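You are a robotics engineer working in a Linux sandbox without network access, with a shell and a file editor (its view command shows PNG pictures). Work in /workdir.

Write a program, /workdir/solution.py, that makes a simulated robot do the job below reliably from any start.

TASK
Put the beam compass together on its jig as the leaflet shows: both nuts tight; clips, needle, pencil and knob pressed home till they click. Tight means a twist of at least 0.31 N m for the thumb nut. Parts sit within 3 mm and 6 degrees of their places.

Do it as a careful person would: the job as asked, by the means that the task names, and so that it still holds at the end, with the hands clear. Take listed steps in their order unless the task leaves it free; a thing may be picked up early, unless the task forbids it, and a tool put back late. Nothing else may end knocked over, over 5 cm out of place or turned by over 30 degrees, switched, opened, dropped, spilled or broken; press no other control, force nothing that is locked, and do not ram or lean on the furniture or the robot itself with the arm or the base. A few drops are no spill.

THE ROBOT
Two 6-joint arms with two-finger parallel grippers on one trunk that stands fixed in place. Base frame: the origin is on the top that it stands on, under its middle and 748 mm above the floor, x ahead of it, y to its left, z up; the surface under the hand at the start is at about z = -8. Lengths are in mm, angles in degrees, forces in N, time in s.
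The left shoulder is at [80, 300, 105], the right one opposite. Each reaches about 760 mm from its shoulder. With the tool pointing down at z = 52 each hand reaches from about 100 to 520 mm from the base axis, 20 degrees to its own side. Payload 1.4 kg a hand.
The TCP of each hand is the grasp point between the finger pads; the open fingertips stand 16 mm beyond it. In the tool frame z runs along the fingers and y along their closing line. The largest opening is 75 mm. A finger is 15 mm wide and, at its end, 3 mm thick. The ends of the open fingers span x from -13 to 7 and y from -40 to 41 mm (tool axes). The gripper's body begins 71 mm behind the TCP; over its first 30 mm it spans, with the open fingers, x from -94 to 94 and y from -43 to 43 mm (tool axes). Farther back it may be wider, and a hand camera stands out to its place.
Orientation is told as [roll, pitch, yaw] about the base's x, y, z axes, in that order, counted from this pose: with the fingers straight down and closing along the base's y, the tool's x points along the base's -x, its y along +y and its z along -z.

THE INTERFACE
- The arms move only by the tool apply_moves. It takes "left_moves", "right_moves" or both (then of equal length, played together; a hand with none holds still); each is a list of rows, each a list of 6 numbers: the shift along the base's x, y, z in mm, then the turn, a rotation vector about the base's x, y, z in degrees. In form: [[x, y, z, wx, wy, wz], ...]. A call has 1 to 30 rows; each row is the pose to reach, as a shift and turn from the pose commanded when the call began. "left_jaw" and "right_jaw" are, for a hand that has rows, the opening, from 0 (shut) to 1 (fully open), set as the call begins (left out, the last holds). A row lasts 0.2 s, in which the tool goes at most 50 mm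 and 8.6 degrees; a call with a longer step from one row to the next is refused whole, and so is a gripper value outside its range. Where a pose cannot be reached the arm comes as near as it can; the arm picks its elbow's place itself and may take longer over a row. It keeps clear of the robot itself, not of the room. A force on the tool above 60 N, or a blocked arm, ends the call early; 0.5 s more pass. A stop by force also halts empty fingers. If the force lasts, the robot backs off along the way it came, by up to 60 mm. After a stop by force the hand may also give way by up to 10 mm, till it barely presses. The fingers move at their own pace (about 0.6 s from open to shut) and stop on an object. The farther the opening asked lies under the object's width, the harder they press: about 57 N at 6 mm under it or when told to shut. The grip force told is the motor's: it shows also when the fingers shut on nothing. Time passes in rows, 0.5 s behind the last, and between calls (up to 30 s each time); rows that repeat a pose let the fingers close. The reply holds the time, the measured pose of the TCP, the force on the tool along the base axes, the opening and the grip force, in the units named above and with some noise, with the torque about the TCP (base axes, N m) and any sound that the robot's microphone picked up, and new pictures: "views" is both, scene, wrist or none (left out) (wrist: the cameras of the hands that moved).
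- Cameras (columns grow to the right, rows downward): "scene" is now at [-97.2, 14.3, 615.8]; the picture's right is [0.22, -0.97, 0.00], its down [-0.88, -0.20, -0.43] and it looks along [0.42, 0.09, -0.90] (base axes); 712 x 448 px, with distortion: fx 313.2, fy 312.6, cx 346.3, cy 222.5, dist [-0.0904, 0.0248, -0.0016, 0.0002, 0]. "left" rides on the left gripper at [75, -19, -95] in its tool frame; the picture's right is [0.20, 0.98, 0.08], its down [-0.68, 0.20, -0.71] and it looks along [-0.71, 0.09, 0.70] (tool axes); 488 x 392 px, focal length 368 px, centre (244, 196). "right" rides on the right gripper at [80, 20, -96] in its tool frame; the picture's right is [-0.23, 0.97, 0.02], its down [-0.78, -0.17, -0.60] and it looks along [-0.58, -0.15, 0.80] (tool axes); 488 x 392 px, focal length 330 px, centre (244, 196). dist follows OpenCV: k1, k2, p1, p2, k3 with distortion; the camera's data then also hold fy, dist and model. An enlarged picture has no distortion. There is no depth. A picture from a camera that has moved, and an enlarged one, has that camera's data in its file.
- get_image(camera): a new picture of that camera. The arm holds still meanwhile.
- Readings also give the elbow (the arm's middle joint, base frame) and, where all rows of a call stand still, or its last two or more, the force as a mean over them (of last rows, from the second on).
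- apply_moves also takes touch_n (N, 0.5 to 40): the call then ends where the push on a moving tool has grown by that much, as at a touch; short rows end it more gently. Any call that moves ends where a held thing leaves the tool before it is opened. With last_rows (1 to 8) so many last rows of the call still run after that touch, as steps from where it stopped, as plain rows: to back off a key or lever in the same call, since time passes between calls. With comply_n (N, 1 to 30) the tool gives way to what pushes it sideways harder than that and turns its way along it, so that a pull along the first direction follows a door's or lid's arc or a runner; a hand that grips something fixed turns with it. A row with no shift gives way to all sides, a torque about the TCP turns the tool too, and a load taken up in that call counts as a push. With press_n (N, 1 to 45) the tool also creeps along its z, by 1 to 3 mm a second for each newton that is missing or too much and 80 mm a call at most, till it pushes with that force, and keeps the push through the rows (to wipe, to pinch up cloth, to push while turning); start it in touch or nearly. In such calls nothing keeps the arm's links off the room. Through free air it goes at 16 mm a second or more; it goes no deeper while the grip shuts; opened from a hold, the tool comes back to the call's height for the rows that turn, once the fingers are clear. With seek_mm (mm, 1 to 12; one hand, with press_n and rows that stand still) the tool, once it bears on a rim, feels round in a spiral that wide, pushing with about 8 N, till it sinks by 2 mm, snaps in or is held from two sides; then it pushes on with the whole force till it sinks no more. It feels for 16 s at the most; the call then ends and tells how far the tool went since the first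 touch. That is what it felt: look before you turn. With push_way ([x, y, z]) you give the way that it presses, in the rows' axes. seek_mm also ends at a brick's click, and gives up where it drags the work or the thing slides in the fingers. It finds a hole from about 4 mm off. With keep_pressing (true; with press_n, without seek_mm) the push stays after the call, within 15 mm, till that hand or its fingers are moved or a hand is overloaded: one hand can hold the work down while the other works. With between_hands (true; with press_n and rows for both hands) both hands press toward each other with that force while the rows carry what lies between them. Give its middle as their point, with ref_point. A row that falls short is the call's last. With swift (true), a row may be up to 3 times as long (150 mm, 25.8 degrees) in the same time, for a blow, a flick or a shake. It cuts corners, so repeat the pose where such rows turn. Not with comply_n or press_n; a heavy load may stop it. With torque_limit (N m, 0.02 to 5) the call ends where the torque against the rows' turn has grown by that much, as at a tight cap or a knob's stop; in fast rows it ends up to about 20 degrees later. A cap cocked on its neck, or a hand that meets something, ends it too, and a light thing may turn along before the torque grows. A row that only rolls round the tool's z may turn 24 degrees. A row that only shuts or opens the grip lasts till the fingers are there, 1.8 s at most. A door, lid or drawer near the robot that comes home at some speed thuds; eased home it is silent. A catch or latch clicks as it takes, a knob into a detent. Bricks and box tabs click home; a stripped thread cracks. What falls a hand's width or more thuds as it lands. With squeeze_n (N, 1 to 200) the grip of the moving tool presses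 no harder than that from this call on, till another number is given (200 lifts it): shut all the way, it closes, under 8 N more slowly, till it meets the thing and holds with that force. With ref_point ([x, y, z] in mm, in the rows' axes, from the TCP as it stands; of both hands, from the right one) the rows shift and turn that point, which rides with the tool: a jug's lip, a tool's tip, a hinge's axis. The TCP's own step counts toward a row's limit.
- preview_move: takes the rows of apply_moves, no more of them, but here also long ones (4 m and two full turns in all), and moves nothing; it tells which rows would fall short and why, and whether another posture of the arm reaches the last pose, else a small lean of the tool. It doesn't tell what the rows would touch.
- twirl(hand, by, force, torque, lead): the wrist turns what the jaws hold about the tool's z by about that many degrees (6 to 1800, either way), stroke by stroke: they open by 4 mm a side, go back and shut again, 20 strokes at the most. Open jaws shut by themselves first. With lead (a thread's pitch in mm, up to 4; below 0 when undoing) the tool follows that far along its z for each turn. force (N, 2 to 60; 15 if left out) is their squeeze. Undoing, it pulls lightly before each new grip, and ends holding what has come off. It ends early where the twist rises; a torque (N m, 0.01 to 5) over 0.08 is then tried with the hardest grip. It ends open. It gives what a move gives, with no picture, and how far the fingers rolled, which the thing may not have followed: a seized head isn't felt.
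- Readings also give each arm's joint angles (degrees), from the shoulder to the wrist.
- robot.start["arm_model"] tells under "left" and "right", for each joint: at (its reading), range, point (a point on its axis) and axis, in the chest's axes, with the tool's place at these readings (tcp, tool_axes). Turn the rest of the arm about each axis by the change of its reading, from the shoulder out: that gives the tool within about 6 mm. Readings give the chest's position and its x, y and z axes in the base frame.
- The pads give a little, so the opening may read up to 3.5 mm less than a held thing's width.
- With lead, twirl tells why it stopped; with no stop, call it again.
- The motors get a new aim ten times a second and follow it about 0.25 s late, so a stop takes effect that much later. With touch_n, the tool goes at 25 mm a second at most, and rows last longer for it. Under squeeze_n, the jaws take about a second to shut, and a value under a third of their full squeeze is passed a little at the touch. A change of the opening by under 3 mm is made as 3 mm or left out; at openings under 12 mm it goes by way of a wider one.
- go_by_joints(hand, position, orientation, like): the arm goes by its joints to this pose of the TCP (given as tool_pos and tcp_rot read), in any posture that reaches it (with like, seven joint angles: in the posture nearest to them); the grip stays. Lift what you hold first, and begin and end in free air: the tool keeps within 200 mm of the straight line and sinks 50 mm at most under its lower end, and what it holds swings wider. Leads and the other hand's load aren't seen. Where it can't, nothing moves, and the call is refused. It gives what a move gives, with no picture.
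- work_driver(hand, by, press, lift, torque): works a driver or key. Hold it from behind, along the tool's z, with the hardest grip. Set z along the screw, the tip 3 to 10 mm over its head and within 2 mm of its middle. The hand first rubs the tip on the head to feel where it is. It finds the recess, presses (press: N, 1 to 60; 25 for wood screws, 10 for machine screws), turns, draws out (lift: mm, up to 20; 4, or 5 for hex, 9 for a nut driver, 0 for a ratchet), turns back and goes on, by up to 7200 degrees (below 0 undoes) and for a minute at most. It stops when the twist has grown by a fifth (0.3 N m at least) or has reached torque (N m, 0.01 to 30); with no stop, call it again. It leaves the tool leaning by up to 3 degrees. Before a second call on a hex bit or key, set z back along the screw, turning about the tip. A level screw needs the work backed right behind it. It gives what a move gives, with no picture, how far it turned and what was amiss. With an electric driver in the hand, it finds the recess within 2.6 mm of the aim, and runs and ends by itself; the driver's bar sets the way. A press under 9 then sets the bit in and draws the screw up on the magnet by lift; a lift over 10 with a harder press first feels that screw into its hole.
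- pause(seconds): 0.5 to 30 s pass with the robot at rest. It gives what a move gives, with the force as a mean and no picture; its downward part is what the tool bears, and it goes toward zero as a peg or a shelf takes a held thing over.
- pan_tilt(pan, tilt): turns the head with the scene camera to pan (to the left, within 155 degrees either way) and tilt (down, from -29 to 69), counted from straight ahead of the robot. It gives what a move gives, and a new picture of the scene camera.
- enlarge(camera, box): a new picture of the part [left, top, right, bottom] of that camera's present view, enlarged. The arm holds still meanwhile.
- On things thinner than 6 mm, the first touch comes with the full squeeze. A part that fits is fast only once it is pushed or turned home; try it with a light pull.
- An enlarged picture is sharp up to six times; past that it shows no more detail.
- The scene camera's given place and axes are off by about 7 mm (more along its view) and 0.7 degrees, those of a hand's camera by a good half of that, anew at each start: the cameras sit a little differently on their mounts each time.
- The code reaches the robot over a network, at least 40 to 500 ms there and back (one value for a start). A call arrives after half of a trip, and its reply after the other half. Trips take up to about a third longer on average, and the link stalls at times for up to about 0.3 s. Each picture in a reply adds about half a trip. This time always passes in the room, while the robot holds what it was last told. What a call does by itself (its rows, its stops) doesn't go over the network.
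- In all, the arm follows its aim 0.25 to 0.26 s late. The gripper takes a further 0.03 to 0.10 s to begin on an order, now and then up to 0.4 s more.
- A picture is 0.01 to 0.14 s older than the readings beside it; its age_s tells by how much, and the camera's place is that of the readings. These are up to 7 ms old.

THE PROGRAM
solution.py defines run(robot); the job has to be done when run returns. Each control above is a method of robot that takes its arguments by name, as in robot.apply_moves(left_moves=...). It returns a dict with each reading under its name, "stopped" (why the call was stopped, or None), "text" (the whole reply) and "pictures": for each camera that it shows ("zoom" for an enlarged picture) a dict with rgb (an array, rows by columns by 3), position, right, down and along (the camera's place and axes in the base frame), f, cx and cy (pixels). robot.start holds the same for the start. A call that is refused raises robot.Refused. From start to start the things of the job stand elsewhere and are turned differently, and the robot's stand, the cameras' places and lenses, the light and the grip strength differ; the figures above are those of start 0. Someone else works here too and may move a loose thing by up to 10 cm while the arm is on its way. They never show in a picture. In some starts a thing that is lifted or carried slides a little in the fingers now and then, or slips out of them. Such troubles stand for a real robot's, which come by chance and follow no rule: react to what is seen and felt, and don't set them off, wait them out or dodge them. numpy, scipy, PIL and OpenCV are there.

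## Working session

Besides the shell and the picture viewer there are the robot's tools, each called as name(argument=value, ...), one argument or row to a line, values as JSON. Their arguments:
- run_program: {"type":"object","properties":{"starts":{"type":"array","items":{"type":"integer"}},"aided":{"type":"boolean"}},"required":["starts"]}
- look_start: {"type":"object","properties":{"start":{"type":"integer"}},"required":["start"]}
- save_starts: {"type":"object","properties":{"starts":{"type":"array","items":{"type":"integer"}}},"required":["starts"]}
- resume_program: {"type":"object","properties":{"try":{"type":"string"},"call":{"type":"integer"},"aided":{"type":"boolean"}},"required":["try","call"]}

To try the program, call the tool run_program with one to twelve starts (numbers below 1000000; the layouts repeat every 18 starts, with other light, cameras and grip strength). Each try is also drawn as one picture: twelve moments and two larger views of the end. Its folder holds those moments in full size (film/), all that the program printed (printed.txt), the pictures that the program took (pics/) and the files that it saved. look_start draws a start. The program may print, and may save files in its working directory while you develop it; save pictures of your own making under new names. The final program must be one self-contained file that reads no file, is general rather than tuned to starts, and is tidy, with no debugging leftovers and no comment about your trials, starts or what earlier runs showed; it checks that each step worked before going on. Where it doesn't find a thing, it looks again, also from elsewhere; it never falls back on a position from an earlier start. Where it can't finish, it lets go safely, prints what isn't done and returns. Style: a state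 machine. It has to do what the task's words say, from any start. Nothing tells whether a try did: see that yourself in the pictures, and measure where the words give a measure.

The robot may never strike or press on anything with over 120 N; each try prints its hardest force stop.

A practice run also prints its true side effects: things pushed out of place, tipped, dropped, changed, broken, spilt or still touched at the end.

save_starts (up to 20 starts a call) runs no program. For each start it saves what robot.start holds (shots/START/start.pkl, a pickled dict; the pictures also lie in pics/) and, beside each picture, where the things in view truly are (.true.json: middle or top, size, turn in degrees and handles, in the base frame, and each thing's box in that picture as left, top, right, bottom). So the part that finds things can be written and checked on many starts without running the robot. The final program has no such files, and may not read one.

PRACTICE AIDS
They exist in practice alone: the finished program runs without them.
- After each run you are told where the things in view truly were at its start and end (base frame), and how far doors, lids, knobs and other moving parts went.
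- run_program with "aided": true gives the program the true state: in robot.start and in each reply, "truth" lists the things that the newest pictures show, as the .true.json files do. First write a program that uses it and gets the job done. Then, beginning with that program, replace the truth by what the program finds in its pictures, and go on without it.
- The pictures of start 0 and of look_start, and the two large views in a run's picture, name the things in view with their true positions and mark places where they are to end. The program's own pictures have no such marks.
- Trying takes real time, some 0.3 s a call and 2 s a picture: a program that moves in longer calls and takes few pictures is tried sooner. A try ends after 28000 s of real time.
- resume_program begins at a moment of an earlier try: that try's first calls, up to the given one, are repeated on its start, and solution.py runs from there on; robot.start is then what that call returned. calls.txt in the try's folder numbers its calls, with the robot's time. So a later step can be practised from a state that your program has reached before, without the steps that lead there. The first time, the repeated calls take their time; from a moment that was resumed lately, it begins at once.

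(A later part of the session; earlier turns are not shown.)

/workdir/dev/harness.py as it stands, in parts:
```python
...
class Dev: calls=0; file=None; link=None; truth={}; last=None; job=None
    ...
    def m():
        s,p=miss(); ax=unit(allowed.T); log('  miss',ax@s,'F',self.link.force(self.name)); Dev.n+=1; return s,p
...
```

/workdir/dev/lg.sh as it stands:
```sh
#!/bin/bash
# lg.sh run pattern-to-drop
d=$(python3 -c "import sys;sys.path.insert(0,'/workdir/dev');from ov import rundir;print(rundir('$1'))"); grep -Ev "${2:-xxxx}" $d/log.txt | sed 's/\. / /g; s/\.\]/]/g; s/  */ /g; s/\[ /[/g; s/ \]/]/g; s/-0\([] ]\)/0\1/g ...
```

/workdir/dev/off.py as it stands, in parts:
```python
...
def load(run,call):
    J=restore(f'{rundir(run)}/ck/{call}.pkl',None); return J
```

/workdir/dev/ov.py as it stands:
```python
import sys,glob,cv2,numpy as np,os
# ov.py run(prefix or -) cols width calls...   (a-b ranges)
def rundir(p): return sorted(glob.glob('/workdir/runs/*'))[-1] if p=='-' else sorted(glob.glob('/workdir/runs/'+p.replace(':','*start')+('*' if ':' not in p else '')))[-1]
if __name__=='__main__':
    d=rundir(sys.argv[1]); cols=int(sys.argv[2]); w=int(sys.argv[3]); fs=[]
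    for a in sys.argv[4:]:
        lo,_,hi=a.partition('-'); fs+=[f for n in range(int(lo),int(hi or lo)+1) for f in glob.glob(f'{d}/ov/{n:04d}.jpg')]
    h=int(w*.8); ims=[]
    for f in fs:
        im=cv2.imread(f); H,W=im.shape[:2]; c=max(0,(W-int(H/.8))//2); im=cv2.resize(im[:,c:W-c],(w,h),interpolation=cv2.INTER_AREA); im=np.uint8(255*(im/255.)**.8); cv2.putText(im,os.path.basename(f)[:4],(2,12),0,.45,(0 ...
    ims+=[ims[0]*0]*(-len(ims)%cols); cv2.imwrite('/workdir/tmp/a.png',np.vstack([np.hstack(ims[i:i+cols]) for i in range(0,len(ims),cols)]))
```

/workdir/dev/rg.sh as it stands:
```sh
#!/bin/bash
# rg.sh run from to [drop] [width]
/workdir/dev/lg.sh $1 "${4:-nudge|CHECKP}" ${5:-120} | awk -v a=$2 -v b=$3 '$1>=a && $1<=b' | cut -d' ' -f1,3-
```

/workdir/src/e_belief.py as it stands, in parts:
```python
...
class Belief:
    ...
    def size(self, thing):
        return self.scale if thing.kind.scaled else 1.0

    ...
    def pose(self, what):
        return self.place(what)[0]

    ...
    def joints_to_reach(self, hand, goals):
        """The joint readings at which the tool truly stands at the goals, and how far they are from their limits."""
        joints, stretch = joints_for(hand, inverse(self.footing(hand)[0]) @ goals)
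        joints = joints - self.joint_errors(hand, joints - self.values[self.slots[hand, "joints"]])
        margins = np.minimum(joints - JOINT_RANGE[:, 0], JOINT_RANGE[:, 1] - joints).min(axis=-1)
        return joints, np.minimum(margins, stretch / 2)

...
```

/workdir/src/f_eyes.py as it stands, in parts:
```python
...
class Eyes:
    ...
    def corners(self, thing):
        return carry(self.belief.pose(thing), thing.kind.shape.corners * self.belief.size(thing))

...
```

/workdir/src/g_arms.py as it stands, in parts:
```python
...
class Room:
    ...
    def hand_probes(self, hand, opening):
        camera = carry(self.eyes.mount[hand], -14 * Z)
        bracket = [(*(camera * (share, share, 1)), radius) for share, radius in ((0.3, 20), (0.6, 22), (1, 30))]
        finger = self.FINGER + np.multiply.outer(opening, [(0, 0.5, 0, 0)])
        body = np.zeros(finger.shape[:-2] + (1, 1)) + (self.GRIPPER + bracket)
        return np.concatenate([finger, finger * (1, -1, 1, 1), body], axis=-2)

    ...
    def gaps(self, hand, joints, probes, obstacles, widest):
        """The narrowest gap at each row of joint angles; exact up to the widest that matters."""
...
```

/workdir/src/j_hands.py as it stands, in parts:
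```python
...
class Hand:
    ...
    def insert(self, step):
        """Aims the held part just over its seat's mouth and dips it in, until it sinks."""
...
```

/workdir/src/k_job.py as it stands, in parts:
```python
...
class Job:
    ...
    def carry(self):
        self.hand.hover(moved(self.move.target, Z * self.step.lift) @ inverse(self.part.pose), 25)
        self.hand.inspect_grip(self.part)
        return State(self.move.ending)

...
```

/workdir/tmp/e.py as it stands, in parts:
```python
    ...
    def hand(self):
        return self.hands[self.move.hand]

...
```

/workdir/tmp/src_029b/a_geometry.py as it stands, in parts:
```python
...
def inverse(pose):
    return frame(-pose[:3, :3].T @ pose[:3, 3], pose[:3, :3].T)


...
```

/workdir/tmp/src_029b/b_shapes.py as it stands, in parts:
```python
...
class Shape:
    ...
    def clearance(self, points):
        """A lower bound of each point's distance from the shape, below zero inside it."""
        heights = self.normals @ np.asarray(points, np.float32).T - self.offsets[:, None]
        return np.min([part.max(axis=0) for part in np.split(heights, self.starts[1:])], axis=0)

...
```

View /workdir/tmp/a.png

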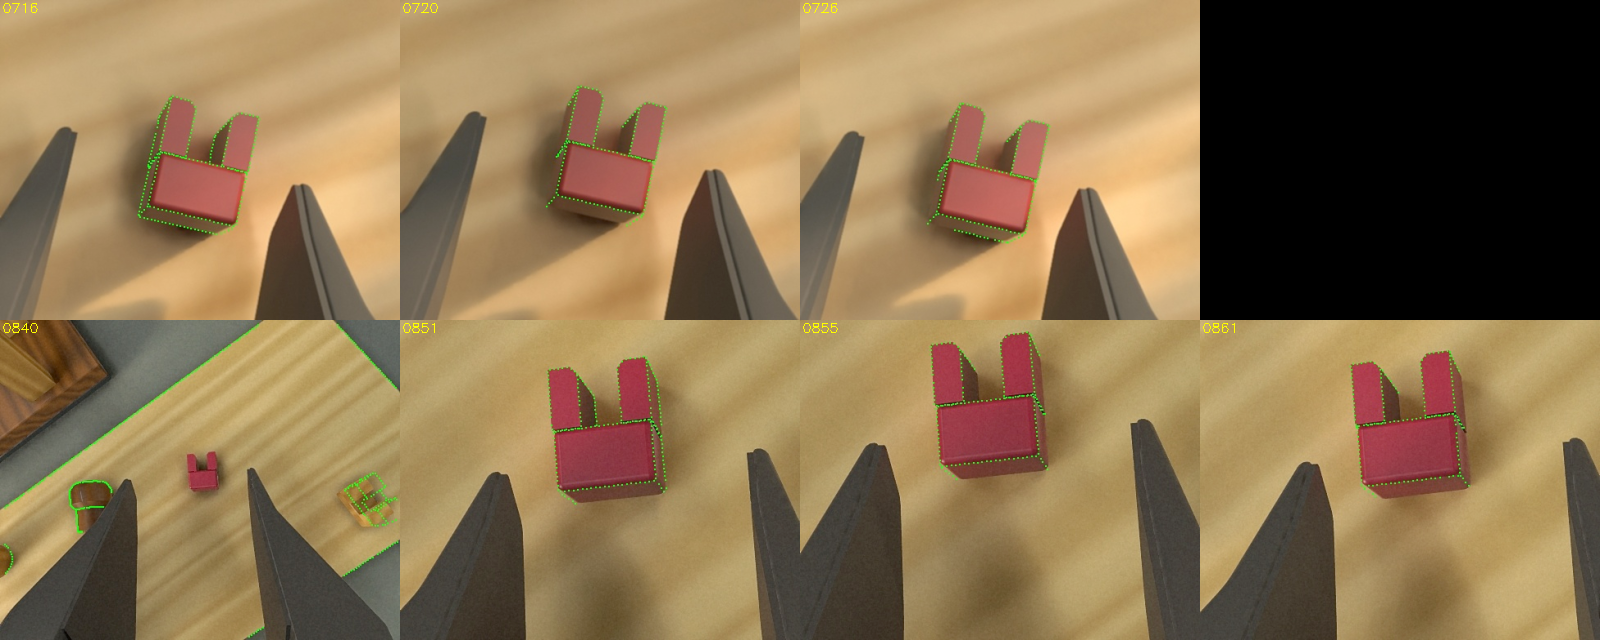

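```bash
cd /workdir && cat dev/off.py; cat > exp/t.py <<'E'
exec(open('/workdir/dev/off.py').read())
import sys
for run,call in (('035:15',843),('035:14',702)):
    J=load(run,call); B=J.belief; h=J.hand.name; m=J.move
    tool=B.pose(J.part)@m.tool; q=B.joints_to_reach(h,tool)[0]
    print(run,h,'tool',tool[:3,3].round(),tool[:3,2].round(2),'x',tool[:3,0].round(2),q.round())
    for t in J.things.values():
        if t.located:
            g=J.room.gaps(h,q,J.room.hand_probes(h,m.opening),[(t.kind.shape,B.pose(t),B.size(t))],60)
            pts=carry(tool,J.room.hand_probes(h,m.opening)[:,:3]); d=t.kind.shape.clearance(carry(inverse(B.pose(t)),pts)/B.size(t))*B.size(t)-J.room.hand_probes(h,m.opening)[:,3]
            if d.min()<40: print('  ',t.name,carry(B.pose(t),t.kind.shape.middle).round(),d.min().round(1),J.room.hand_probes(h,m.opening)[d.argmin()].round())
        else: print('  ',t.name,'missing')
    bb=B.pose(J.things['beam board']); print('clip low on board',carry(inverse(bb),J.eyes.corners(J.part))[:,2].min()/B.scale)
E
python3 exp/t.py; ls runs/035_start15/film; dev/rg.sh 035:15 843 843 | head -3; grep -E '^(851|861)' runs/035_start15/calls.txt | cut -c1-100
```

```text
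# exec this: loads src and harness, gives load(run,call)
import glob,os,sys,types
os.chdir('/workdir/tmp')
for f in sorted(glob.glob('/workdir/src/*.py'))+['/workdir/dev/harness.py']: exec(compile(open(f).read(),f,'exec'))
sys.path.insert(0,'/workdir/dev'); from ov import rundir
def load(run,call):
    J=restore(f'{rundir(run)}/ck/{call}.pkl',None); return J
035:15 right tool [ 346. -262.   23.] [ 0.38  0.6  -0.7 ] x [0.37 0.59 0.71] [ -23.    3.   57.  -71.   42. -104.]
   beam board [ 325. -264.   29.] 2.1 [-79. -28. -88.  22.]
   clip 2 [ 353. -250.   13.] 9.4 [ 6. 19. -2.  1.]
   knob [ 284. -225.   15.] 26.3 [-34. -32. -26.   2.]
clip low on board 9.071673711124628
035:14 left tool [ 361. -188.   14.] [-0.33 -0.58 -0.75] x [-0.36 -0.65  0.66] [-45.  62. -41. -36. -40. 108.]
   leaflet [540.   1. 123.] 12.7 [-79. -28. -88.  22.]
   beam board [ 264. -214.   19.] 5.3 [ -5. -20.  16.   0.]
   clip 1 [ 355. -198.    3.] 9.4 [ 6. 18. -2.  1.]
clip low on board 10.046037479489085
00_0s.png
01_134s.png
02_349s.png
03_795s.png
04_1311s.png
05_1497s.png
06_1677s.png
07_1845s.png
08_1868s.png
09_2064s.png
10_2216s.png
11_2338s.png
843 PLAN clip 2 right insert cost 12.6 open 37 lean 45/45 cpu 0.1
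851 1194.0 s enlarge
861 1207.6 s enlarge
```

```bash
cd /workdir && grep SURVEY runs/035_start15/log.txt | sed 's/\. / /g; s/  */ /g'; grep -E 'exam scene (needle|pencil) [0-9-]' runs/035_start15/log.txt | head -20| sed 's/\. / /g; s/  */ /g'; python3 -c "
import cv2,numpy as np
a=cv2.imread('runs/035_start15/film/00_0s.png');b=cv2.imread('runs/035_start15/film/04_1311s.png');print(a.shape)
cv2.imwrite('tmp/a.png',np.hstack([a,b]))"
```

```text
83 74s SURVEY 1.061 jig[281 17 38.] leaflet[595 4 121.] beam board[ 321 -261 24.] needle head[393 343 24.] pencil head[213 249 29.] pencil[ 201 -269 60.] needle[ 198 -211 62.] pad 1[294 322 10.] pad 2[300 240 10.] nut 1[409 146 -3.] nut 2[251 319 6.] clip 1[ 357 -270 6.] clip 2[ 256 -270 8.] knob[ 277 -213 14.] beam[ 325 -304 11.] head board[303 278 -4.]
56 36s exam scene pencil 0.18 [ 197 -212 59.] up [ 0 -0 1.]
57 36s exam scene pencil 0.62 [ 200 -270 60.] up [-0 -0 1.]
58 36s exam scene needle 0.71 [ 198 -213 61.] up [ 0 -0 1.]
59 36s exam scene needle 0.34 [ 200 -270 55.] up [ 0 -0 1.]
(400, 640, 3)
```

View /workdir/tmp/a.png

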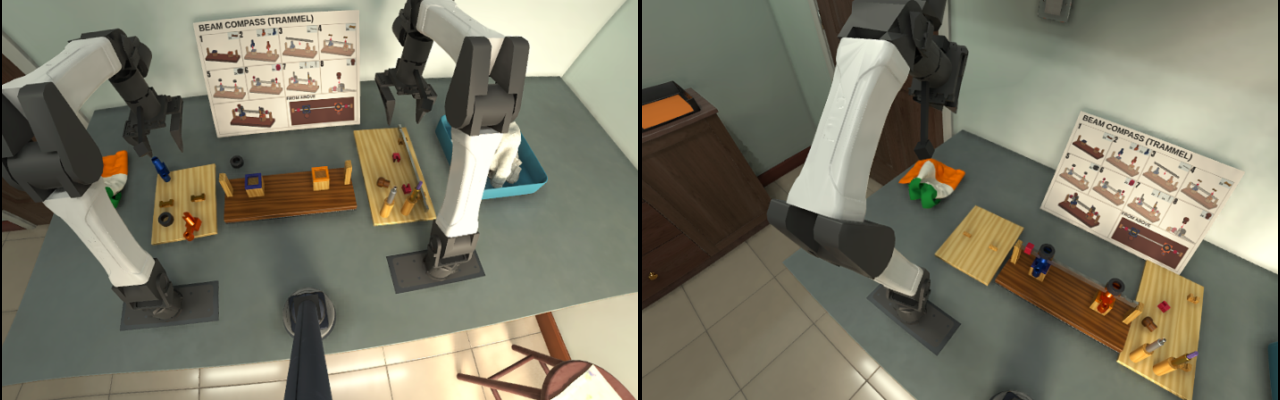

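```bash
cd /workdir && dev/rg.sh 035:12 478 495 'nudge|CHECKP|jig' 120; dev/rg.sh 035:12 519 534 'nudge|CHECKP|exam|jig' 120;  dev/rg.sh 035:12 578 584 'nudge|CHECKP|exam|jig' 120; dev/rg.sh 035:12 662 671 'nudge|CHECKP|exam|jig' 120; python3 dev/ov.py 035:12 4 400 486 494 523 533 580 583 670 703
```

```text
479 see scene nut 2 True [0.84 e0.88 c0.93 sh0.43 su3] d 3.8mm 0.9deg
485 see left head board False [0.47 e0.47 c1.00 sh0.31 su1] [0.48 e0.48 c1.00 sh0.32 su0] d 0.0mm 0.0deg
486 exam left nut 2 0.91 [161 328 8] up [0 0 1]
486 see left nut 2 True [0.91 e0.92 c0.97 sh1.00 su0] d 1.0mm 0.4deg
486 PLAN nut 2 left set_down cost 14.3 open 50 lean 31/30 cpu 3.4
488 PLAN nut 2 left set_down cost 13.4 open 50 lean 28/30 cpu 2.6
491 see left head board True [0.59 e0.59 c1.00 sh0.45 su1] [0.59 e0.59 c1.00 sh0.45 su0] d 2.0mm 0.1deg
492 see left nut 2 True [0.82 e0.84 c0.99 sh0.97 su4] d 1.9mm 1.0deg
494 see left nut 2 False [0.00 e0.01 c0.00 sh0.94 su0] [0.00 e0.01 c0.00 sh0.96 su0] d 0.0mm 0.0deg
494 TROUBLE take the nut 2 is not where it should be
519 see left nut 2 True [0.85 e0.87 c0.97 sh0.93 su5] d 1.5mm 0.9deg
521 see left nut 2 True [0.85 e0.85 c1.00 sh0.79 su2] d 0.5mm 0.3deg
521 miss [0.44 -0.42 -0.74 0.03 -0.17 0.28] F [0 -2.1 0.9]
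523 see left nut 2 True [0.86 e0.86 c1.00 sh0.79 su1] d 0.4mm 0.2deg
523 miss [-0.33 0.28 3.5 0.21 -0.27 -0.44] F [-2.2 -1.1 6.3]
525 see left nut 2 True [0.85 e0.86 c1.00 sh0.78 su2] d 0.3mm 0.2deg
525 miss [-0.03 0.27 3.64 0.06 -0.55 0.08] F [-1.7 -1.2 7.3]
527 see left nut 2 True [0.88 e0.89 c1.00 sh0.78 su1] d 0.5mm 0.2deg
527 miss [0.05 0.28 3.77 -0.33 -0.94 -0.05] F [-3.1 -2.2 8.7]
529 see left nut 2 True [0.87 e0.88 c1.00 sh0.78 su0] d 0.1mm 0.2deg
529 miss [-0.01 0.35 3.92 -0.33 -0.98 -0.07] F [-0.6 -1.8 7.3]
531 see left nut 2 True [0.85 e0.86 c1.00 sh0.78 su2] d 0.3mm 0.1deg
531 miss [-0.08 0.3 3.9 -0.23 -0.95 -0.11] F [0.2 -1.1 8]
533 see left nut 2 True [0.89 e0.89 c1.00 sh0.78 su0] d 0.1mm 0.1deg
533 miss [-0.09 0.29 3.59 0.28 -0.41 -0.26] F [-3.5 -1 9.7]
533 aim 6 3.6
533 TROUBLE take the left hand does not get into place
578 see left pencil head True [0.75 e0.80 c0.85 sh0.43 su1] d 0.2mm 0.1deg
578 see left nut 2 True [0.86 e0.88 c0.95 sh0.78 su0] d 0.0mm 0.1deg
578 miss [0.04 -0.04 -0.41 0.77 -0.28 -0.01] F [2 -1.2 0.7]
578 aim 4 0.4
579 dip 7.7 4.6 [-0.8 1.2 1.2]
580 see left pencil head True [0.74 e0.79 c0.86 sh0.41 su1] d 0.2mm 0.1deg
580 see left nut 2 True [0.84 e0.87 c0.93 sh0.78 su0] d 0.0mm 0.1deg
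580 INSERT nut 2 [0.2 0.1 8 -0.8 0.4 0]
581 wind 8.0 92 False
583 see left pencil head True [0.92 e0.93 c1.00 sh0.22 su2] d 0.4mm 0.4deg
583 see left nut 2 False [0.47 e0.62 c0.46 sh1.00 su6] [0.50 e0.65 c0.45 sh1.00 su1] d 0.0mm 0.0deg
583 TROUBLE screw the nut 2 is not where it should be
662 see left pencil head True [0.80 e0.83 c0.93 sh0.45 su1] d 0.0mm 0.1deg
662 see left nut 2 True [0.83 e0.84 c0.96 sh0.95 su1] d 0.1mm 0.2deg
662 miss [0.21 0.42 1.31 -0.11 -0.2 -0.52] F [1 -0.5 0.7]
664 see left pencil head True [0.80 e0.82 c0.94 sh0.46 su1] d 0.1mm 0.1deg
664 see left nut 2 True [0.84 e0.86 c0.96 sh0.95 su1] d 0.0mm 0.1deg
664 miss [0.06 -0.17 0 0.09 -0.12 -1.27] F [0.6 -0.7 1]
668 wind 2.0 227 False
670 see left pencil head True [0.91 e0.92 c1.00 sh0.21 su2] d 0.4mm 0.2deg
670 see left nut 2 False [0.47 e0.63 c0.39 sh0.95 su1] [0.49 e0.65 c0.40 sh0.95 su0] d 0.0mm 0.0deg
670 TROUBLE screw the nut 2 is not where it should be
```

View /workdir/tmp/a.png

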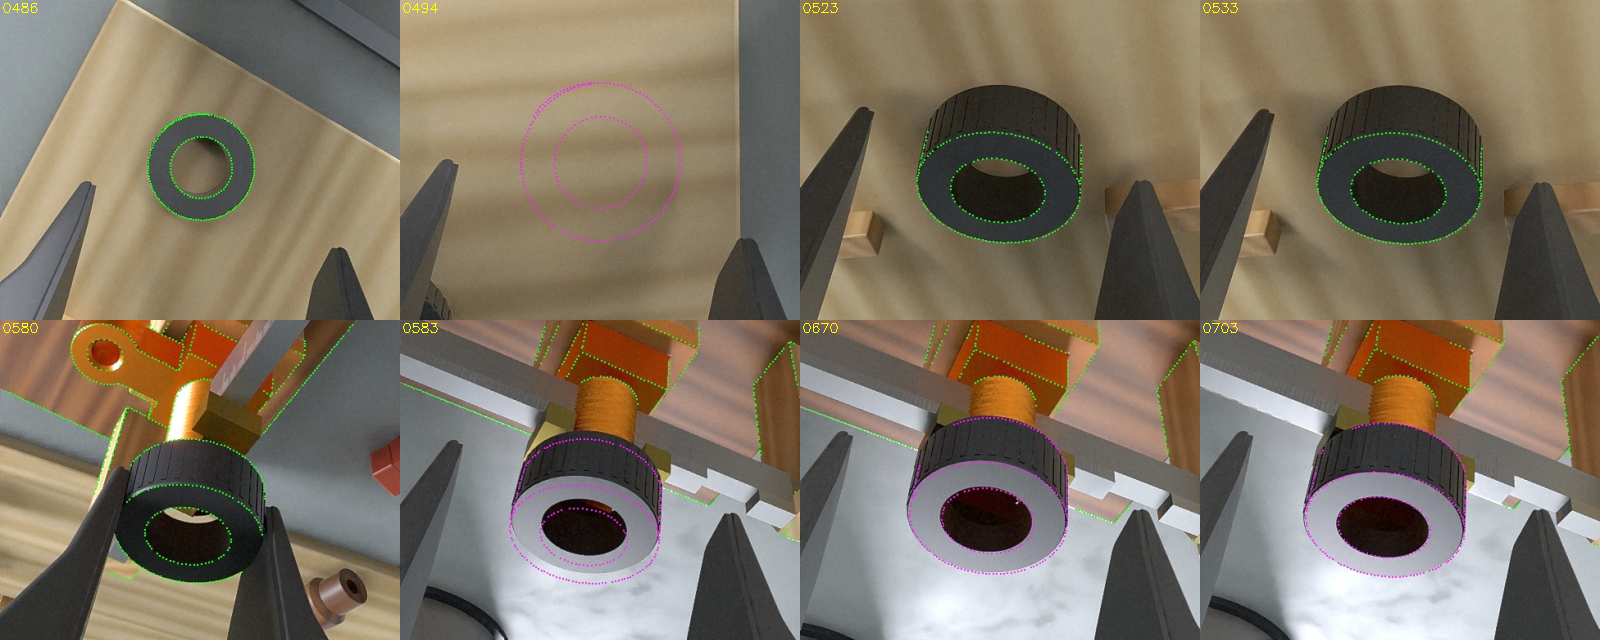

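```bash
cd /workdir && for s in 16 17 9; do echo == $s; dev/lg.sh 035:$s 'see|nudge|photo|miss|CHECKP|push|exam|dip| wind|torque grew|preview' 110 | cut -d' ' -f1,3- | grep -E '^[0-9]+ (TROUBLE|PLAN|aim)' | awk '/TROUBLE/{f=1} {a[NR]=$0} f&&!p{for(i=NR-3;i<NR;i++)print a[i];p=1} f{print}' | sed 's/ cpu.*//' | awk '!(/PLAN/ && prev==$3$4$5$6) {print} {prev=$3$4$5$6}'; done
```

```text
== 16
370 aim 5 0.9
381 aim 3 0.8
396 aim 5 0.5
401 TROUBLE insert the pad 1 does not enter
405 PLAN pad 1 right insert cost 0.7 open 0 lean 12/14
418 aim 4 0.7
427 aim 2 0.5
436 aim 2 0.7
447 aim 3 0.5
456 aim 2 0.7
465 aim 2 0.5
474 aim 2 0.7
485 aim 3 1.0
490 TROUBLE insert the pad 1 does not enter
513 PLAN pad 1 left insert cost 3.5 open 51 lean 14/15
547 aim 7 0.4
567 PLAN pad 2 right insert cost 3.0 open 51 lean 9/8
598 aim 4 0.9
614 TROUBLE approach the nut 1 is not where it was
631 PLAN nut 1 left insert cost 4.4 open 51 lean 15/15
658 aim 2 0.5
768 PLAN nut 2 right insert cost 4.2 open 51 lean 22/23
797 aim 1 0.7
891 PLAN clip 1 right set_down cost 23.4 open 39 lean 1/0
927 aim 6 1.4
942 PLAN clip 1 left insert cost 11.7 open 35 lean 44/45
952 TROUBLE take the clip 1 is not where it should be
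971 PLAN clip 1 right insert cost 0.7 open 35 lean 9/8
1002 aim 4 0.8
1023 PLAN clip 1 right insert cost 2.6 open 26 lean 29/0
1062 PLAN clip 1 left insert cost 1.0 open 35 lean 23/0
1073 PLAN clip 2 right set_down cost 22.0 open 39 lean 8/8
1106 aim 6 3.0
1106 TROUBLE set_down the right hand does not get into place
1110 PLAN clip 2 right set_down cost 21.3 open 0 lean 8/8
1125 aim 6 2.5
1125 TROUBLE set_down the right hand does not get into place
1149 PLAN clip 2 right set_down cost 28.9 open 35 lean 30/45
1163 TROUBLE take the clip 2 is not in the hand as it should be
1167 PLAN clip 2 right set_down cost 20.0 open 0 lean 30/45
1171 TROUBLE carry the clip 2 is not in the hand as it should be
1189 aim 6 19.6
1189 TROUBLE set_down the right hand does not get into place
== 17
803 PLAN clip 1 right set_down cost 30.3 open 36 lean 30/45
821 TROUBLE carry the clip 1 is not in the hand as it should be
825 PLAN clip 1 right set_down cost 25.5 open 0 lean 44/43
828 TROUBLE carry the clip 1 is not in the hand as it should be
848 PLAN clip 1 right set_down cost 35.6 open 36 lean 30/45
858 TROUBLE take the clip 1 is not where it should be
876 PLAN clip 1 right set_down cost 44.7 open 36 lean 38/37
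903 TROUBLE set_down the clip 1 was set down too often
916 PLAN clip 1 right insert cost 0.8 open 36 lean 17/15
947 aim 3 0.6
966 PLAN clip 1 right insert cost 1.9 open 26 lean 23/0
987 PLAN clip 1 left insert cost 1.9 open 36 lean 30/0
998 PLAN clip 2 right set_down cost 34.8 open 34 lean 71/37
1015 TROUBLE take the clip 2 is not in the hand as it should be
1019 PLAN clip 2 right set_down cost 20.1 open 0 lean 1/0
1022 TROUBLE carry the clip 2 is not in the hand as it should be
1041 PLAN clip 2 right set_down cost 30.4 open 32 lean 2/15
1065 aim 6 2.3
1069 TROUBLE take the clip 2 is not in the hand as it should be
1073 PLAN clip 2 right set_down cost 28.7 open 0 lean 5/15
1076 TROUBLE carry the clip 2 is not in the hand as it should be
1099 PLAN clip 2 right insert cost 27.8 open 36 lean 53/38
1101 PLAN clip 2 right set_down cost 40.8 open 36 lean 15/15
1120 aim 6 10.0
1120 TROUBLE take the right hand does not get into place
== 9
205 PLAN pencil head left set_down cost 8.7 open 43 lean 23/22
207 PLAN pencil head left insert cost 6.9 open 37 lean 16/15
223 aim 6 2.1
235 TROUBLE take the pencil head is not where it should be
248 PLAN pencil head left insert cost 6.9 open 37 lean 103/15
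248 TROUBLE plan no hand can bring the pencil head to its place
261 PLAN pencil head left insert cost 6.9 open 37 lean 104/15
261 TROUBLE plan no hand can bring the pencil head to its place
274 PLAN pencil head left insert cost 6.9 open 37 lean 104/15
274 TROUBLE plan no hand can bring the pencil head to its place
287 PLAN pencil head left insert cost 6.9 open 37 lean 104/15
287 TROUBLE plan no hand can bring the pencil head to its place
300 PLAN pencil head left insert cost 6.9 open 37 lean 103/15
300 TROUBLE plan no hand can bring the pencil head to its place
313 PLAN pencil head left insert cost 6.9 open 37 lean 103/15
313 TROUBLE plan no hand can bring the pencil head to its place
326 PLAN pencil head left insert cost 6.9 open 37 lean 103/15
326 TROUBLE plan no hand can bring the pencil head to its place
339 PLAN pencil head left insert cost 6.9 open 37 lean 103/15
339 TROUBLE plan no hand can bring the pencil head to its place
```

```bash
cd /workdir && cat src/d_vision.py
```

```text
# --------------------------------------------------------------------------- finding shapes in pictures

PAINTS = {  # ranges of hue, saturation and brightness
    "red": ((-14, 10), (0.30, 1), (40, 999)),
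    "orange": ((12, 32), (0.37, 1), (50, 999)),
    "blue": ((-142, -115), (0.18, 1), (15, 999)),
    "purple": ((-108, -75), (0.09, 0.3), (40, 999)),
    "brass": ((27, 50), (0.25, 0.55), (40, 999)),
    "brown": ((3, 26), (0.14, 0.36), (40, 150)),
    "walnut": ((8, 29), (0.18, 0.38), (50, 170)),
    "pine": ((20, 42), (0.10, 0.3), (90, 999)),
    "steel": ((-180, 180), (0, 0.07), (75, 999)),
    "mirror": ((-180, 180), (0, 0.3), (40, 999)),
    "black": ((-180, 180), (0, 0.1), (0, 58)),
    "paper": ((-180, 180), (0, 0.08), (140, 999)),
}
OPPONENT = np.float32([[0.33, 0.33, 0.33], [1, -1, 0], [-0.4, -0.4, 0.8]])
CHROMA = np.float32([[1, -0.5, -0.5], [0, 0.866, -0.866], [1, 1, 1]])
DIRECTIONS = 8


def hue_saturation_brightness(rgb):
    a, b, total = cv2.split(cv2.transform(rgb, CHROMA))
    return np.degrees(np.arctan2(b, a)), cv2.magnitude(a, b) / (total + 12), np.maximum.reduce(cv2.split(rgb))


def likeness(colours, paint, glossy):
    """From 0 to 1: how well hue, saturation and brightness suit a paint, which gloss may wash out."""
    ranges, result = np.float32(PAINTS[paint]), 1
    if glossy:
        ranges = ranges * np.float32([[1, 1], [0.5, 1.2], [0.7, 1.5]]) + np.float32([[-14, 5], [0, 0.02], [0, 0]])
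    for value, (low, high), ramp in zip(colours, ranges, (7, 0.06, 25)):
        result = result * np.clip(1 - np.maximum(low - value, value - high) / ramp, 0, 1)
    return result


class Picture:
    """A picture without distortion, balanced to the camera's white."""

    def __init__(self, camera, data, white, mount):
        self.camera, self.rgb, self.white = camera, data["rgb"], np.float32(white)
        self.mount, self.glossy = mount, camera in HANDS
        self.focal, self.centre = data["f"], np.array([data["cx"], data["cy"]]) - 0.5
        self.size = np.array(self.rgb.shape[1::-1])

    def project(self, points):
        return points[..., :2] / np.maximum(points[..., 2:], 1) * self.focal + self.centre

    def slopes(self, points, directions, origin):
        """How far points move along directions in the picture as their shape shifts, and turns about the origin."""
        shift = np.c_[directions, -np.sum(directions * points[:, :2], axis=1) / points[:, 2]]
        shift *= self.focal / points[:, 2:]
        return np.c_[shift, np.radians(np.cross(points - origin, shift))]

    @lru_cache(maxsize=6)
    def blurred(self, step):
        return cv2.GaussianBlur(cv2.transform(np.float32(self.rgb), np.diag(1 / self.white)), (0, 0), 0.55 * step)

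    @lru_cache(maxsize=2)
    def cues(self, step, paints):
        """Reduced maps, from 0 to 100: edges of each direction, then likeness to each paint, then unlikeness."""
        small = cv2.resize(self.blurred(step), None, fx=1 / step, fy=1 / step, interpolation=cv2.INTER_LINEAR)
        image = cv2.transform(small, OPPONENT)
        across, down = cv2.Sobel(image, -1, 1, 0) / 4, cv2.Sobel(image, -1, 0, 1) / 4
        xx, xy, yy = (cv2.transform(a * b, np.ones((1, 3))) / (image[..., 0] + 30) ** 2
                      for a, b in ((across, across), (across, down), (down, down)))
        maps = []
        for angle in np.arange(DIRECTIONS) * math.pi / DIRECTIONS:
            cos, sin = math.cos(angle), math.sin(angle)
            energy = np.maximum(3 * (cos * cos * xx + 2 * cos * sin * xy + sin * sin * yy) - 2 * (xx + yy), 0)
            maps.append(energy / (energy + 0.15 ** 2))
        colours = hue_saturation_brightness(small)
        alike = [likeness(colours, paint, self.glossy) for paint in paints]
        return np.uint8(np.array(maps + alike + [1 - each for each in alike]) * 100)


class Outline:
    """The edge points of a shape that a picture should show, with their outward normals in the picture."""

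    def __init__(self, picture, shape, pose, screens, most):
        index, contour = shape.edges_facing(inverse(pose)[:3, 3])
        points = carry(pose, shape.points[index])
        inside = np.all(np.abs(picture.project(points) - picture.size / 2) < picture.size / 2 - 4, axis=1)
        inside = np.flatnonzero(inside & (points[:, 2] > 25))
        lengths = np.linalg.norm(np.cross(shape.tangents[index[inside]] @ pose[:3, :3].T, unit(points[inside])), axis=1)
        evenly = inside[np.diff(np.round(np.cumsum(lengths)), prepend=0) > 0]
        chosen = tried = thinned(evenly, 2 * most)
        chosen = chosen[~shape.hides(inverse(pose)[:3, 3], shape.points[index[chosen]])]
        unscreened = len(chosen)
        for screen, seen_from, grown in screens:
            chosen = chosen[~screen.hides(seen_from[:3, 3], carry(seen_from, points[chosen]), grown)]
        self.share = len(inside) / max(len(index), 1) * len(chosen) / max(unscreened, 1)
        self.extent = len(chosen) * len(evenly) / max(len(tried), 1) * shape.spacing
        chosen = thinned(chosen, most)
        index, self.contour, self.points = index[chosen], contour[chosen], points[chosen]
        self.pixels, self.paints = picture.project(self.points), shape.paints[index]
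        along, outward = (picture.project(self.points + 0.1 * way @ pose[:3, :3].T) - self.pixels
                          for way in (shape.tangents[index], shape.face_a[index] + shape.face_b[index]))
        self.normals = unit(along[:, ::-1] * (-1, 1))
        self.normals[np.sum(self.normals * outward, axis=1) < 0] *= -1

    def __len__(self):
        return len(self.points)

    def steps_across(self, picture, reach):
        """Offsets and weights of the colour steps across each edge, and how well the colour inside each suits."""
        step = max(1.0, round(reach / 5) / 2)
        offsets = np.arange(-math.ceil(reach / step) - 3, math.ceil(reach / step) + 4) * step
        line = self.pixels[:, None] + offsets[:, None] * self.normals[:, None]
        aside = 1.5 * step * (self.normals[:, ::-1] * (1, -1))[:, None]
        rows = [cv2.remap(picture.blurred(step), np.float32(line + k * aside), None, cv2.INTER_LINEAR,
                          borderMode=cv2.BORDER_REPLICATE) for k in (-1, 0, 1)]
        mean = sum(rows) / 3
        colours, suits = np.array(hue_saturation_brightness(mean)), np.zeros(mean.shape[:2])
        for paint in set(self.paints):
            suits[self.paints == paint] = likeness(colours[:, self.paints == paint], paint, picture.glossy)
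        profile = cv2.transform(mean, OPPONENT)
        change = np.linalg.norm(profile[:, 3:-1] - profile[:, 1:-3], axis=2)
        sideways = np.linalg.norm(cv2.transform(rows[2] - rows[0], OPPONENT), axis=2)[:, 3:-3] / 1.5
        before, here, after = change[:, :-2], change[:, 1:-1], change[:, 2:]
        exact = np.clip((before - after) / np.minimum(2 * (before - 2 * here + after), -1e-6), -0.5, 0.5)
        energy = np.maximum(here ** 2 - 2 * sideways ** 2, 0) / (profile[:, 3:-3, 0] + 30) ** 2
        weights = ((here > before) & (here >= after)) * energy / (energy + 0.08 ** 2)
        mirrors = np.isin(self.paints, ("steel", "brass", "pine"))[:, None]
        weights *= 1 - np.where(mirrors, 0.4, 0.8) * (1 - suits[:, :-6])
        return offsets[3:-3] + step * exact, weights, suits[:, :-6]


@dataclass
class Sighting:
    """A shape's pose before the camera, what the picture tells about it, and how well it bears it out."""
    pose: np.ndarray
    information: np.ndarray
    pull: np.ndarray
    edges: float
    ends: float
    colour: float
    share: float
    surprise: float

    @property
    def score(self):
        return self.edges * (0.6 + 0.4 * self.colour) - 0.003 * self.surprise


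def grain(picture, shape, pose):
    """The size, in pixels, of the cells in which a shape is searched."""
    millimetres = np.clip(shape.radius / 14, 1.1, 2.5 if shape.radius < 200 else 5)
    return max(1.5, round(2 * millimetres * picture.focal / max(carry(pose, shape.middle)[2], shape.radius, 60)) / 2)


def slid(picture, pose, doubt, anchor, pixel):
    """The likeliest pose, given the doubt about it, that puts the anchor point on the pixel."""
    for _ in range(2):
        point = carry(pose, anchor)
        slopes = picture.slopes(np.array([point, point]), np.eye(2), pose[:3, 3])
        step = doubt @ slopes.T @ np.linalg.solve(slopes @ doubt @ slopes.T, pixel - picture.project(point))
        pose = moved(pose, step[:3], step[3:])
    return pose


def search(picture, shape, poses, doubt, reach, screens=(), taken=()):
    """Slides each pose over the picture, by up to reach pixels, avoiding taken areas. Gives (score, pose), best first."""
    step = grain(picture, shape, poses[0])
    cells, paints = math.ceil(reach / step), sorted(set(shape.paints))
    maps = picture.cues(step, tuple(paints)).copy()
    for layer, area in itertools.product(maps, taken):
        cv2.fillConvexPoly(layer, cv2.convexHull(np.int32(area / step)), 20)
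    maps = np.pad(maps, ((0, 0), (cells + 3,) * 2, (cells + 3,) * 2), constant_values=20)
    windows = np.lib.stride_tricks.sliding_window_view(maps, (2 * cells + 1,) * 2, axis=(1, 2))

    def mean_of(layer, pixels):
        column, row = np.int32((pixels + 0.5) / step + 3).T
        return windows[layer, row, column].sum(axis=0, dtype=np.uint16) / np.float32(100 * max(len(row), 1))

    found = []
    for pose in poses:
        outline = Outline(picture, shape, pose, screens, 100)
        if len(outline) < 12:
            continue
        direction = np.int32(np.round(np.arctan2(*outline.normals.T[::-1]) / math.pi * DIRECTIONS)) % DIRECTIONS
        rim = thinned(np.flatnonzero(outline.contour), 40)
        layer, offset = DIRECTIONS + np.searchsorted(paints, outline.paints[rim]), 1.3 * step * outline.normals[rim]
        scores = (0.6 * mean_of(direction, outline.pixels) + 0.28 * mean_of(layer, outline.pixels[rim] - offset)
                  + 0.12 * mean_of(layer + len(paints), outline.pixels[rim] + offset))
        _, best, _, cell = cv2.minMaxLoc(scores)
        anchor = outline.points.mean(axis=0)
        pixel = picture.project(anchor) + (np.array(cell) - cells) * step
        found.append((best, slid(picture, pose, doubt, carry(inverse(pose), anchor), pixel)))
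    return sorted(found, key=lambda each: -each[0])


def fit(picture, shape, pose, expected, doubt, screens=()):
    """Draws the shape's edges onto the picture's, starting at pose and held by the doubt about the expected pose."""
    stiffness = np.linalg.inv(doubt)
    widest = 2.2 * grain(picture, shape, pose)
    for reach in np.geomspace(max(widest, 4), max(widest / 8, 2.5), 4):
        outline = Outline(picture, shape, pose, screens, 250)
        if len(outline) < 12:
            return None
        offsets, weights, suits = outline.steps_across(picture, reach)
        per_mm = picture.focal / outline.points[:, 2].mean()
        trust = np.where(outline.contour, 1, 0.5)
        trust *= min(outline.extent * per_mm / 8, len(outline), 40) / trust.sum()
        # The seventh unknown is how much fatter the thing looks than its model.
        slopes = np.c_[picture.slopes(outline.points, outline.normals, pose[:3, 3]), outline.contour]
        prior = np.pad(stiffness, (0, 1))
        prior[6, 6] = 1 / (0.2 + 0.04 * per_mm) ** 2
        noise, step, astray = 0.5 ** 2 + (0.08 * per_mm) ** 2, np.zeros(7), np.r_[step_between(expected, pose), 0]
        for width in np.geomspace(reach / 2, max(reach / 6, 0.7), 6):
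            near = weights * np.exp(-0.5 * ((offsets - (slopes @ step)[:, None]) / width) ** 2)
            total = near.sum(axis=1) + 1e-9
            aim, backing = (near * offsets).sum(axis=1) / total, total / (total + 0.25) / 0.8
            weighed = slopes.T * backing * trust / max(noise, width ** 2 / 2)
            step = np.linalg.solve(weighed @ slopes + prior, weighed @ aim - prior @ astray)
        pose = moved(pose, step[:3], step[3:6])
    joint = weighed @ slopes
    information = joint[:6, :6] - np.outer(joint[:6, 6], joint[6, :6]) / (joint[6, 6] + prior[6, 6])
    astray = step_between(expected, pose)
    colour = suits[np.arange(len(outline)), np.abs(offsets - (slopes @ step)[:, None]).argmin(axis=1)]
    endwise = (outline.normals @ np.linalg.eigh(outline.normals.T @ outline.normals)[1][:, 0]) ** 2 + 1e-6
    return Sighting(pose, information, stiffness @ astray, np.average(backing, weights=trust),
                    np.average(backing, weights=trust * endwise), np.average(colour, weights=trust), outline.share,
                    astray @ stiffness @ astray)


def track(picture, shape, expected, doubt, screens):
    """The best sighting of a shape near its expected pose, or None where too little of it is in view."""
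    outline = Outline(picture, shape, expected, screens, 60)
    if len(outline) < 12:
        return None
    anchor, step = outline.points.mean(axis=0), grain(picture, shape, expected)
    shift = picture.slopes(np.array([anchor, anchor]), np.eye(2), expected[:3, 3])
    reach = 3.5 * math.sqrt(np.linalg.eigvalsh(shift @ doubt @ shift.T)[-1])
    rest = doubt - doubt @ shift.T @ np.linalg.solve(shift @ doubt @ shift.T, shift @ doubt)
    slopes = picture.slopes(outline.points, outline.normals, expected[:3, 3])
    warps = np.sqrt(np.abs(np.linalg.eigvals(rest @ slopes.T @ slopes / len(slopes))))
    starts = [expected]
    if reach > 1.5 * step or warps.max() > 0.5 * step:
        count = int(min(np.prod(1 + 2.5 * warps / step), 60))
        draws = np.random.default_rng(0).multivariate_normal(np.zeros(6), 1.5 * rest, count, check_valid="ignore")
        poses = [expected] + [moved(expected, draw[:3], draw[3:]) for draw in draws]
        starts += [pose for _, pose in search(picture, shape, poses, doubt, min(reach, 40 * step), screens)[:2]]
    sightings = [fit(picture, shape, start, expected, doubt, screens) for start in starts]
    return max(filter(None, sightings), key=lambda each: each.score, default=None)
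```

```bash
cd /workdir && cat > dev/ov2.py <<'E'
import sys,glob,cv2,numpy as np,os
sys.path.insert(0,'/workdir/dev'); from ov import rundir
# ov2.py cols width run calls... run calls...
cols=int(sys.argv[1]); w=int(sys.argv[2]); h=int(w*.8); ims=[]
for a in sys.argv[3:]:
    if ':' in a: d=rundir(a); tag=a.split(':')[1]; continue
    fs=sorted(glob.glob(d+'/ov/*.jpg'),key=lambda f:abs(int(os.path.basename(f)[:4])-int(a)+.1)); f=fs[0]
    im=cv2.imread(f); H,W=im.shape[:2]; c=max(0,(W-int(H/.8))//2); im=cv2.resize(im[:,c:W-c],(w,h),interpolation=cv2.INTER_AREA); im=np.uint8(255*(im/255.)**.8); cv2.putText(im,tag+':'+os.path.basename(f)[:4],(2,12),0,.45,(0,255,255)); ims.append(im)
cols=min(cols,len(ims)); ims+=[ims[0]*0]*(-len(ims)%cols); cv2.imwrite('/workdir/tmp/a.png',np.vstack([np.hstack(ims[i:i+cols]) for i in range(0,len(ims),cols)]))
E
dev/rg.sh 035:16 418 438 'nudge|CHECKP|jig|exam' 110 | grep -v 'see scene'; dev/rg.sh 035:16 1092 1106 'nudge|CHECKP|exam' 110 | head -12; dev/rg.sh 035:16 1160 1163 'nudge|CHECKP|exam' 130;  dev/rg.sh 035:17 815 821 'nudge|CHECKP|exam' 130; dev/rg.sh 035:17 1012 1015 'nudge|CHECKP|exam' 130; python3 dev/ov2.py 4 400 035:16 418 422 424 1106 1163 952 035:17 821 1015 1069 1120 035:9 223 235
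```

```text
418 see right needle head True [0.77 e0.77 c1.00 sh0.36 su0] d 0.1mm 0.0deg
418 see right pad 1 True [0.81 e0.81 c1.00 sh0.74 su0] d 0.0mm 0.0deg
418 miss [-0.13 -0.02 -1.69 1.09 0.74 0.03] F [4.1 2.5 1.2]
418 aim 4 0.7
419 dip 10.5 5.7 [-3 -2.6 0.5]
420 see right needle head True [0.84 e0.85 c0.99 sh0.28 su0] d 0.2mm 0.1deg
420 see right pad 1 True [0.77 e0.77 c1.00 sh0.64 su0] d 0.1mm 0.1deg
421 dip 7.0 0.2 [-2.9 -3.9 1.1]
422 see right needle head True [0.81 e0.82 c0.98 sh0.28 su0] d 0.2mm 0.1deg
422 see right pad 1 True [0.75 e0.76 c1.00 sh0.64 su0] d 0.1mm 0.0deg
423 dip -4.5 -4.2 [2.7 0.7 -0.2]
425 see right needle head True [0.77 e0.78 c0.99 sh0.36 su1] d 0.1mm 0.0deg
425 see right pad 1 True [0.79 e0.80 c1.00 sh0.74 su0] d 0.0mm 0.1deg
425 miss [-0.13 -0.27 -3.1 1.32 0.83 0.07] F [2.7 0.7 -0.2]
427 see right needle head True [0.79 e0.79 c1.00 sh0.37 su1] d 0.1mm 0.0deg
427 see right pad 1 True [0.80 e0.80 c1.00 sh0.74 su0] d 0.0mm 0.0deg
427 miss [0.19 -0.12 -0.44 0.97 0.49 0.07] F [2.6 1 -0.3]
427 aim 2 0.5
428 dip 11.7 7.1 [-1.9 -1.9 2]
429 see right needle head True [0.81 e0.82 c0.98 sh0.29 su0] d 0.1mm 0.1deg
429 see right pad 1 True [0.76 e0.76 c0.99 sh0.64 su0] d 0.0mm 0.0deg
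430 dip 6.9 0.1 [-3.3 -3.9 2.7]
431 see right needle head True [0.81 e0.82 c0.98 sh0.29 su0] d 0.1mm 0.1deg
431 see right pad 1 True [0.78 e0.78 c0.99 sh0.64 su0] d 0.1mm 0.0deg
432 dip -4.5 -3.6 [1.8 1 -0.1]
434 see right needle head True [0.77 e0.77 c1.00 sh0.35 su0] d 0.1mm 0.0deg
434 see right pad 1 True [0.80 e0.80 c1.00 sh0.74 su0] d 0.0mm 0.0deg
434 miss [0.21 0.24 -3.66 1.42 0.74 -0.01] F [1.8 1 -0.1]
436 see right needle head True [0.77 e0.78 c1.00 sh0.36 su0] d 0.1mm 0.0deg
436 see right pad 1 True [0.81 e0.81 c1.00 sh0.74 su0] d 0.0mm 0.0deg
436 miss [0.27 0.16 -0.54 0.95 0.43 0.04] F [2.6 1.5 0.9]
436 aim 2 0.7
437 dip 11.6 7.0 [-3.1 -4 -1.6]
438 see right needle head True [0.78 e0.79 c0.98 sh0.29 su0] d 0.1mm 0.1deg
438 see right pad 1 True [0.78 e0.78 c0.99 sh0.64 su0] d 0.0mm 0.0deg
1093 see right clip 2 True [0.76 e0.76 c0.98 sh0.73 su0] d 0.1mm 0.1deg
1094 see right jig True [0.94 e0.95 c1.00 sh0.14 su3] d 1.3mm 0.2deg
1094 see right head board True [0.99 e0.99 c1.00 sh0.47 su0] d 0.8mm 0.1deg
1096 see right jig True [0.94 e0.94 c1.00 sh0.09 su1] d 0.4mm 0.1deg
1096 see right head board True [0.99 e0.99 c1.00 sh0.42 su1] d 0.6mm 0.2deg
1096 miss [1.92 -1.38 5.66 0.3 0.47 -0.01] F [3.6 5.5 3.8]
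1098 see right jig True [0.94 e0.94 c1.00 sh0.09 su1] d 0.4mm 0.1deg
1098 see right head board True [0.99 e0.99 c1.00 sh0.42 su0] d 0.2mm 0.1deg
1098 miss [1.73 -1.72 5.91 0.26 0.56 0.04] F [4.1 6.9 5.4]
1100 see right jig True [0.93 e0.94 c1.00 sh0.09 su3] d 0.4mm 0.1deg
1100 see right head board True [0.99 e0.99 c1.00 sh0.42 su0] d 0.3mm 0.0deg
1100 miss [1.67 -1.76 5.88 0.25 0.55 0.05] F [-1.4 -3.2 2.3]
1162 see right clip 2 False [0.46 e0.55 c0.80 sh0.82 su16] [0.33 e0.41 c0.73 sh1.00 su12] d 0.0mm 0.0deg
1163 see right clip 2 False [0.24 e0.29 c0.76 sh1.00 su6] [0.26 e0.32 c0.74 sh1.00 su8] d 0.0mm 0.0deg
1163 TROUBLE take the clip 2 is not in the hand as it should be
816 see right clip 1 True [0.60 e0.69 c0.73 sh0.44 su6] [0.60 e0.69 c0.73 sh0.45 su5] d 0.5mm 2.2deg
817 PLAN clip 1 right set_down cost 25.5 open 0 lean 30/43 cpu 1.6
820 see right clip 1 False [0.48 e0.61 c0.48 sh0.45 su0] [0.47 e0.62 c0.46 sh0.44 su3] d 0.0mm 0.0deg
821 see right clip 1 False [0.48 e0.62 c0.46 sh0.44 su3] [0.48 e0.62 c0.46 sh0.44 su2] d 0.0mm 0.0deg
821 TROUBLE carry the clip 1 is not in the hand as it should be
1014 see right clip 2 False [0.35 e0.56 c0.82 sh0.82 su55] [0.41 e0.54 c0.79 sh0.83 su29] d 0.0mm 0.0deg
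1015 see right clip 2 False [0.41 e0.52 c0.80 sh0.83 su22] [0.40 e0.50 c0.79 sh0.83 su17] d 0.0mm 0.0deg
1015 TROUBLE take the clip 2 is not in the hand as it should be
```

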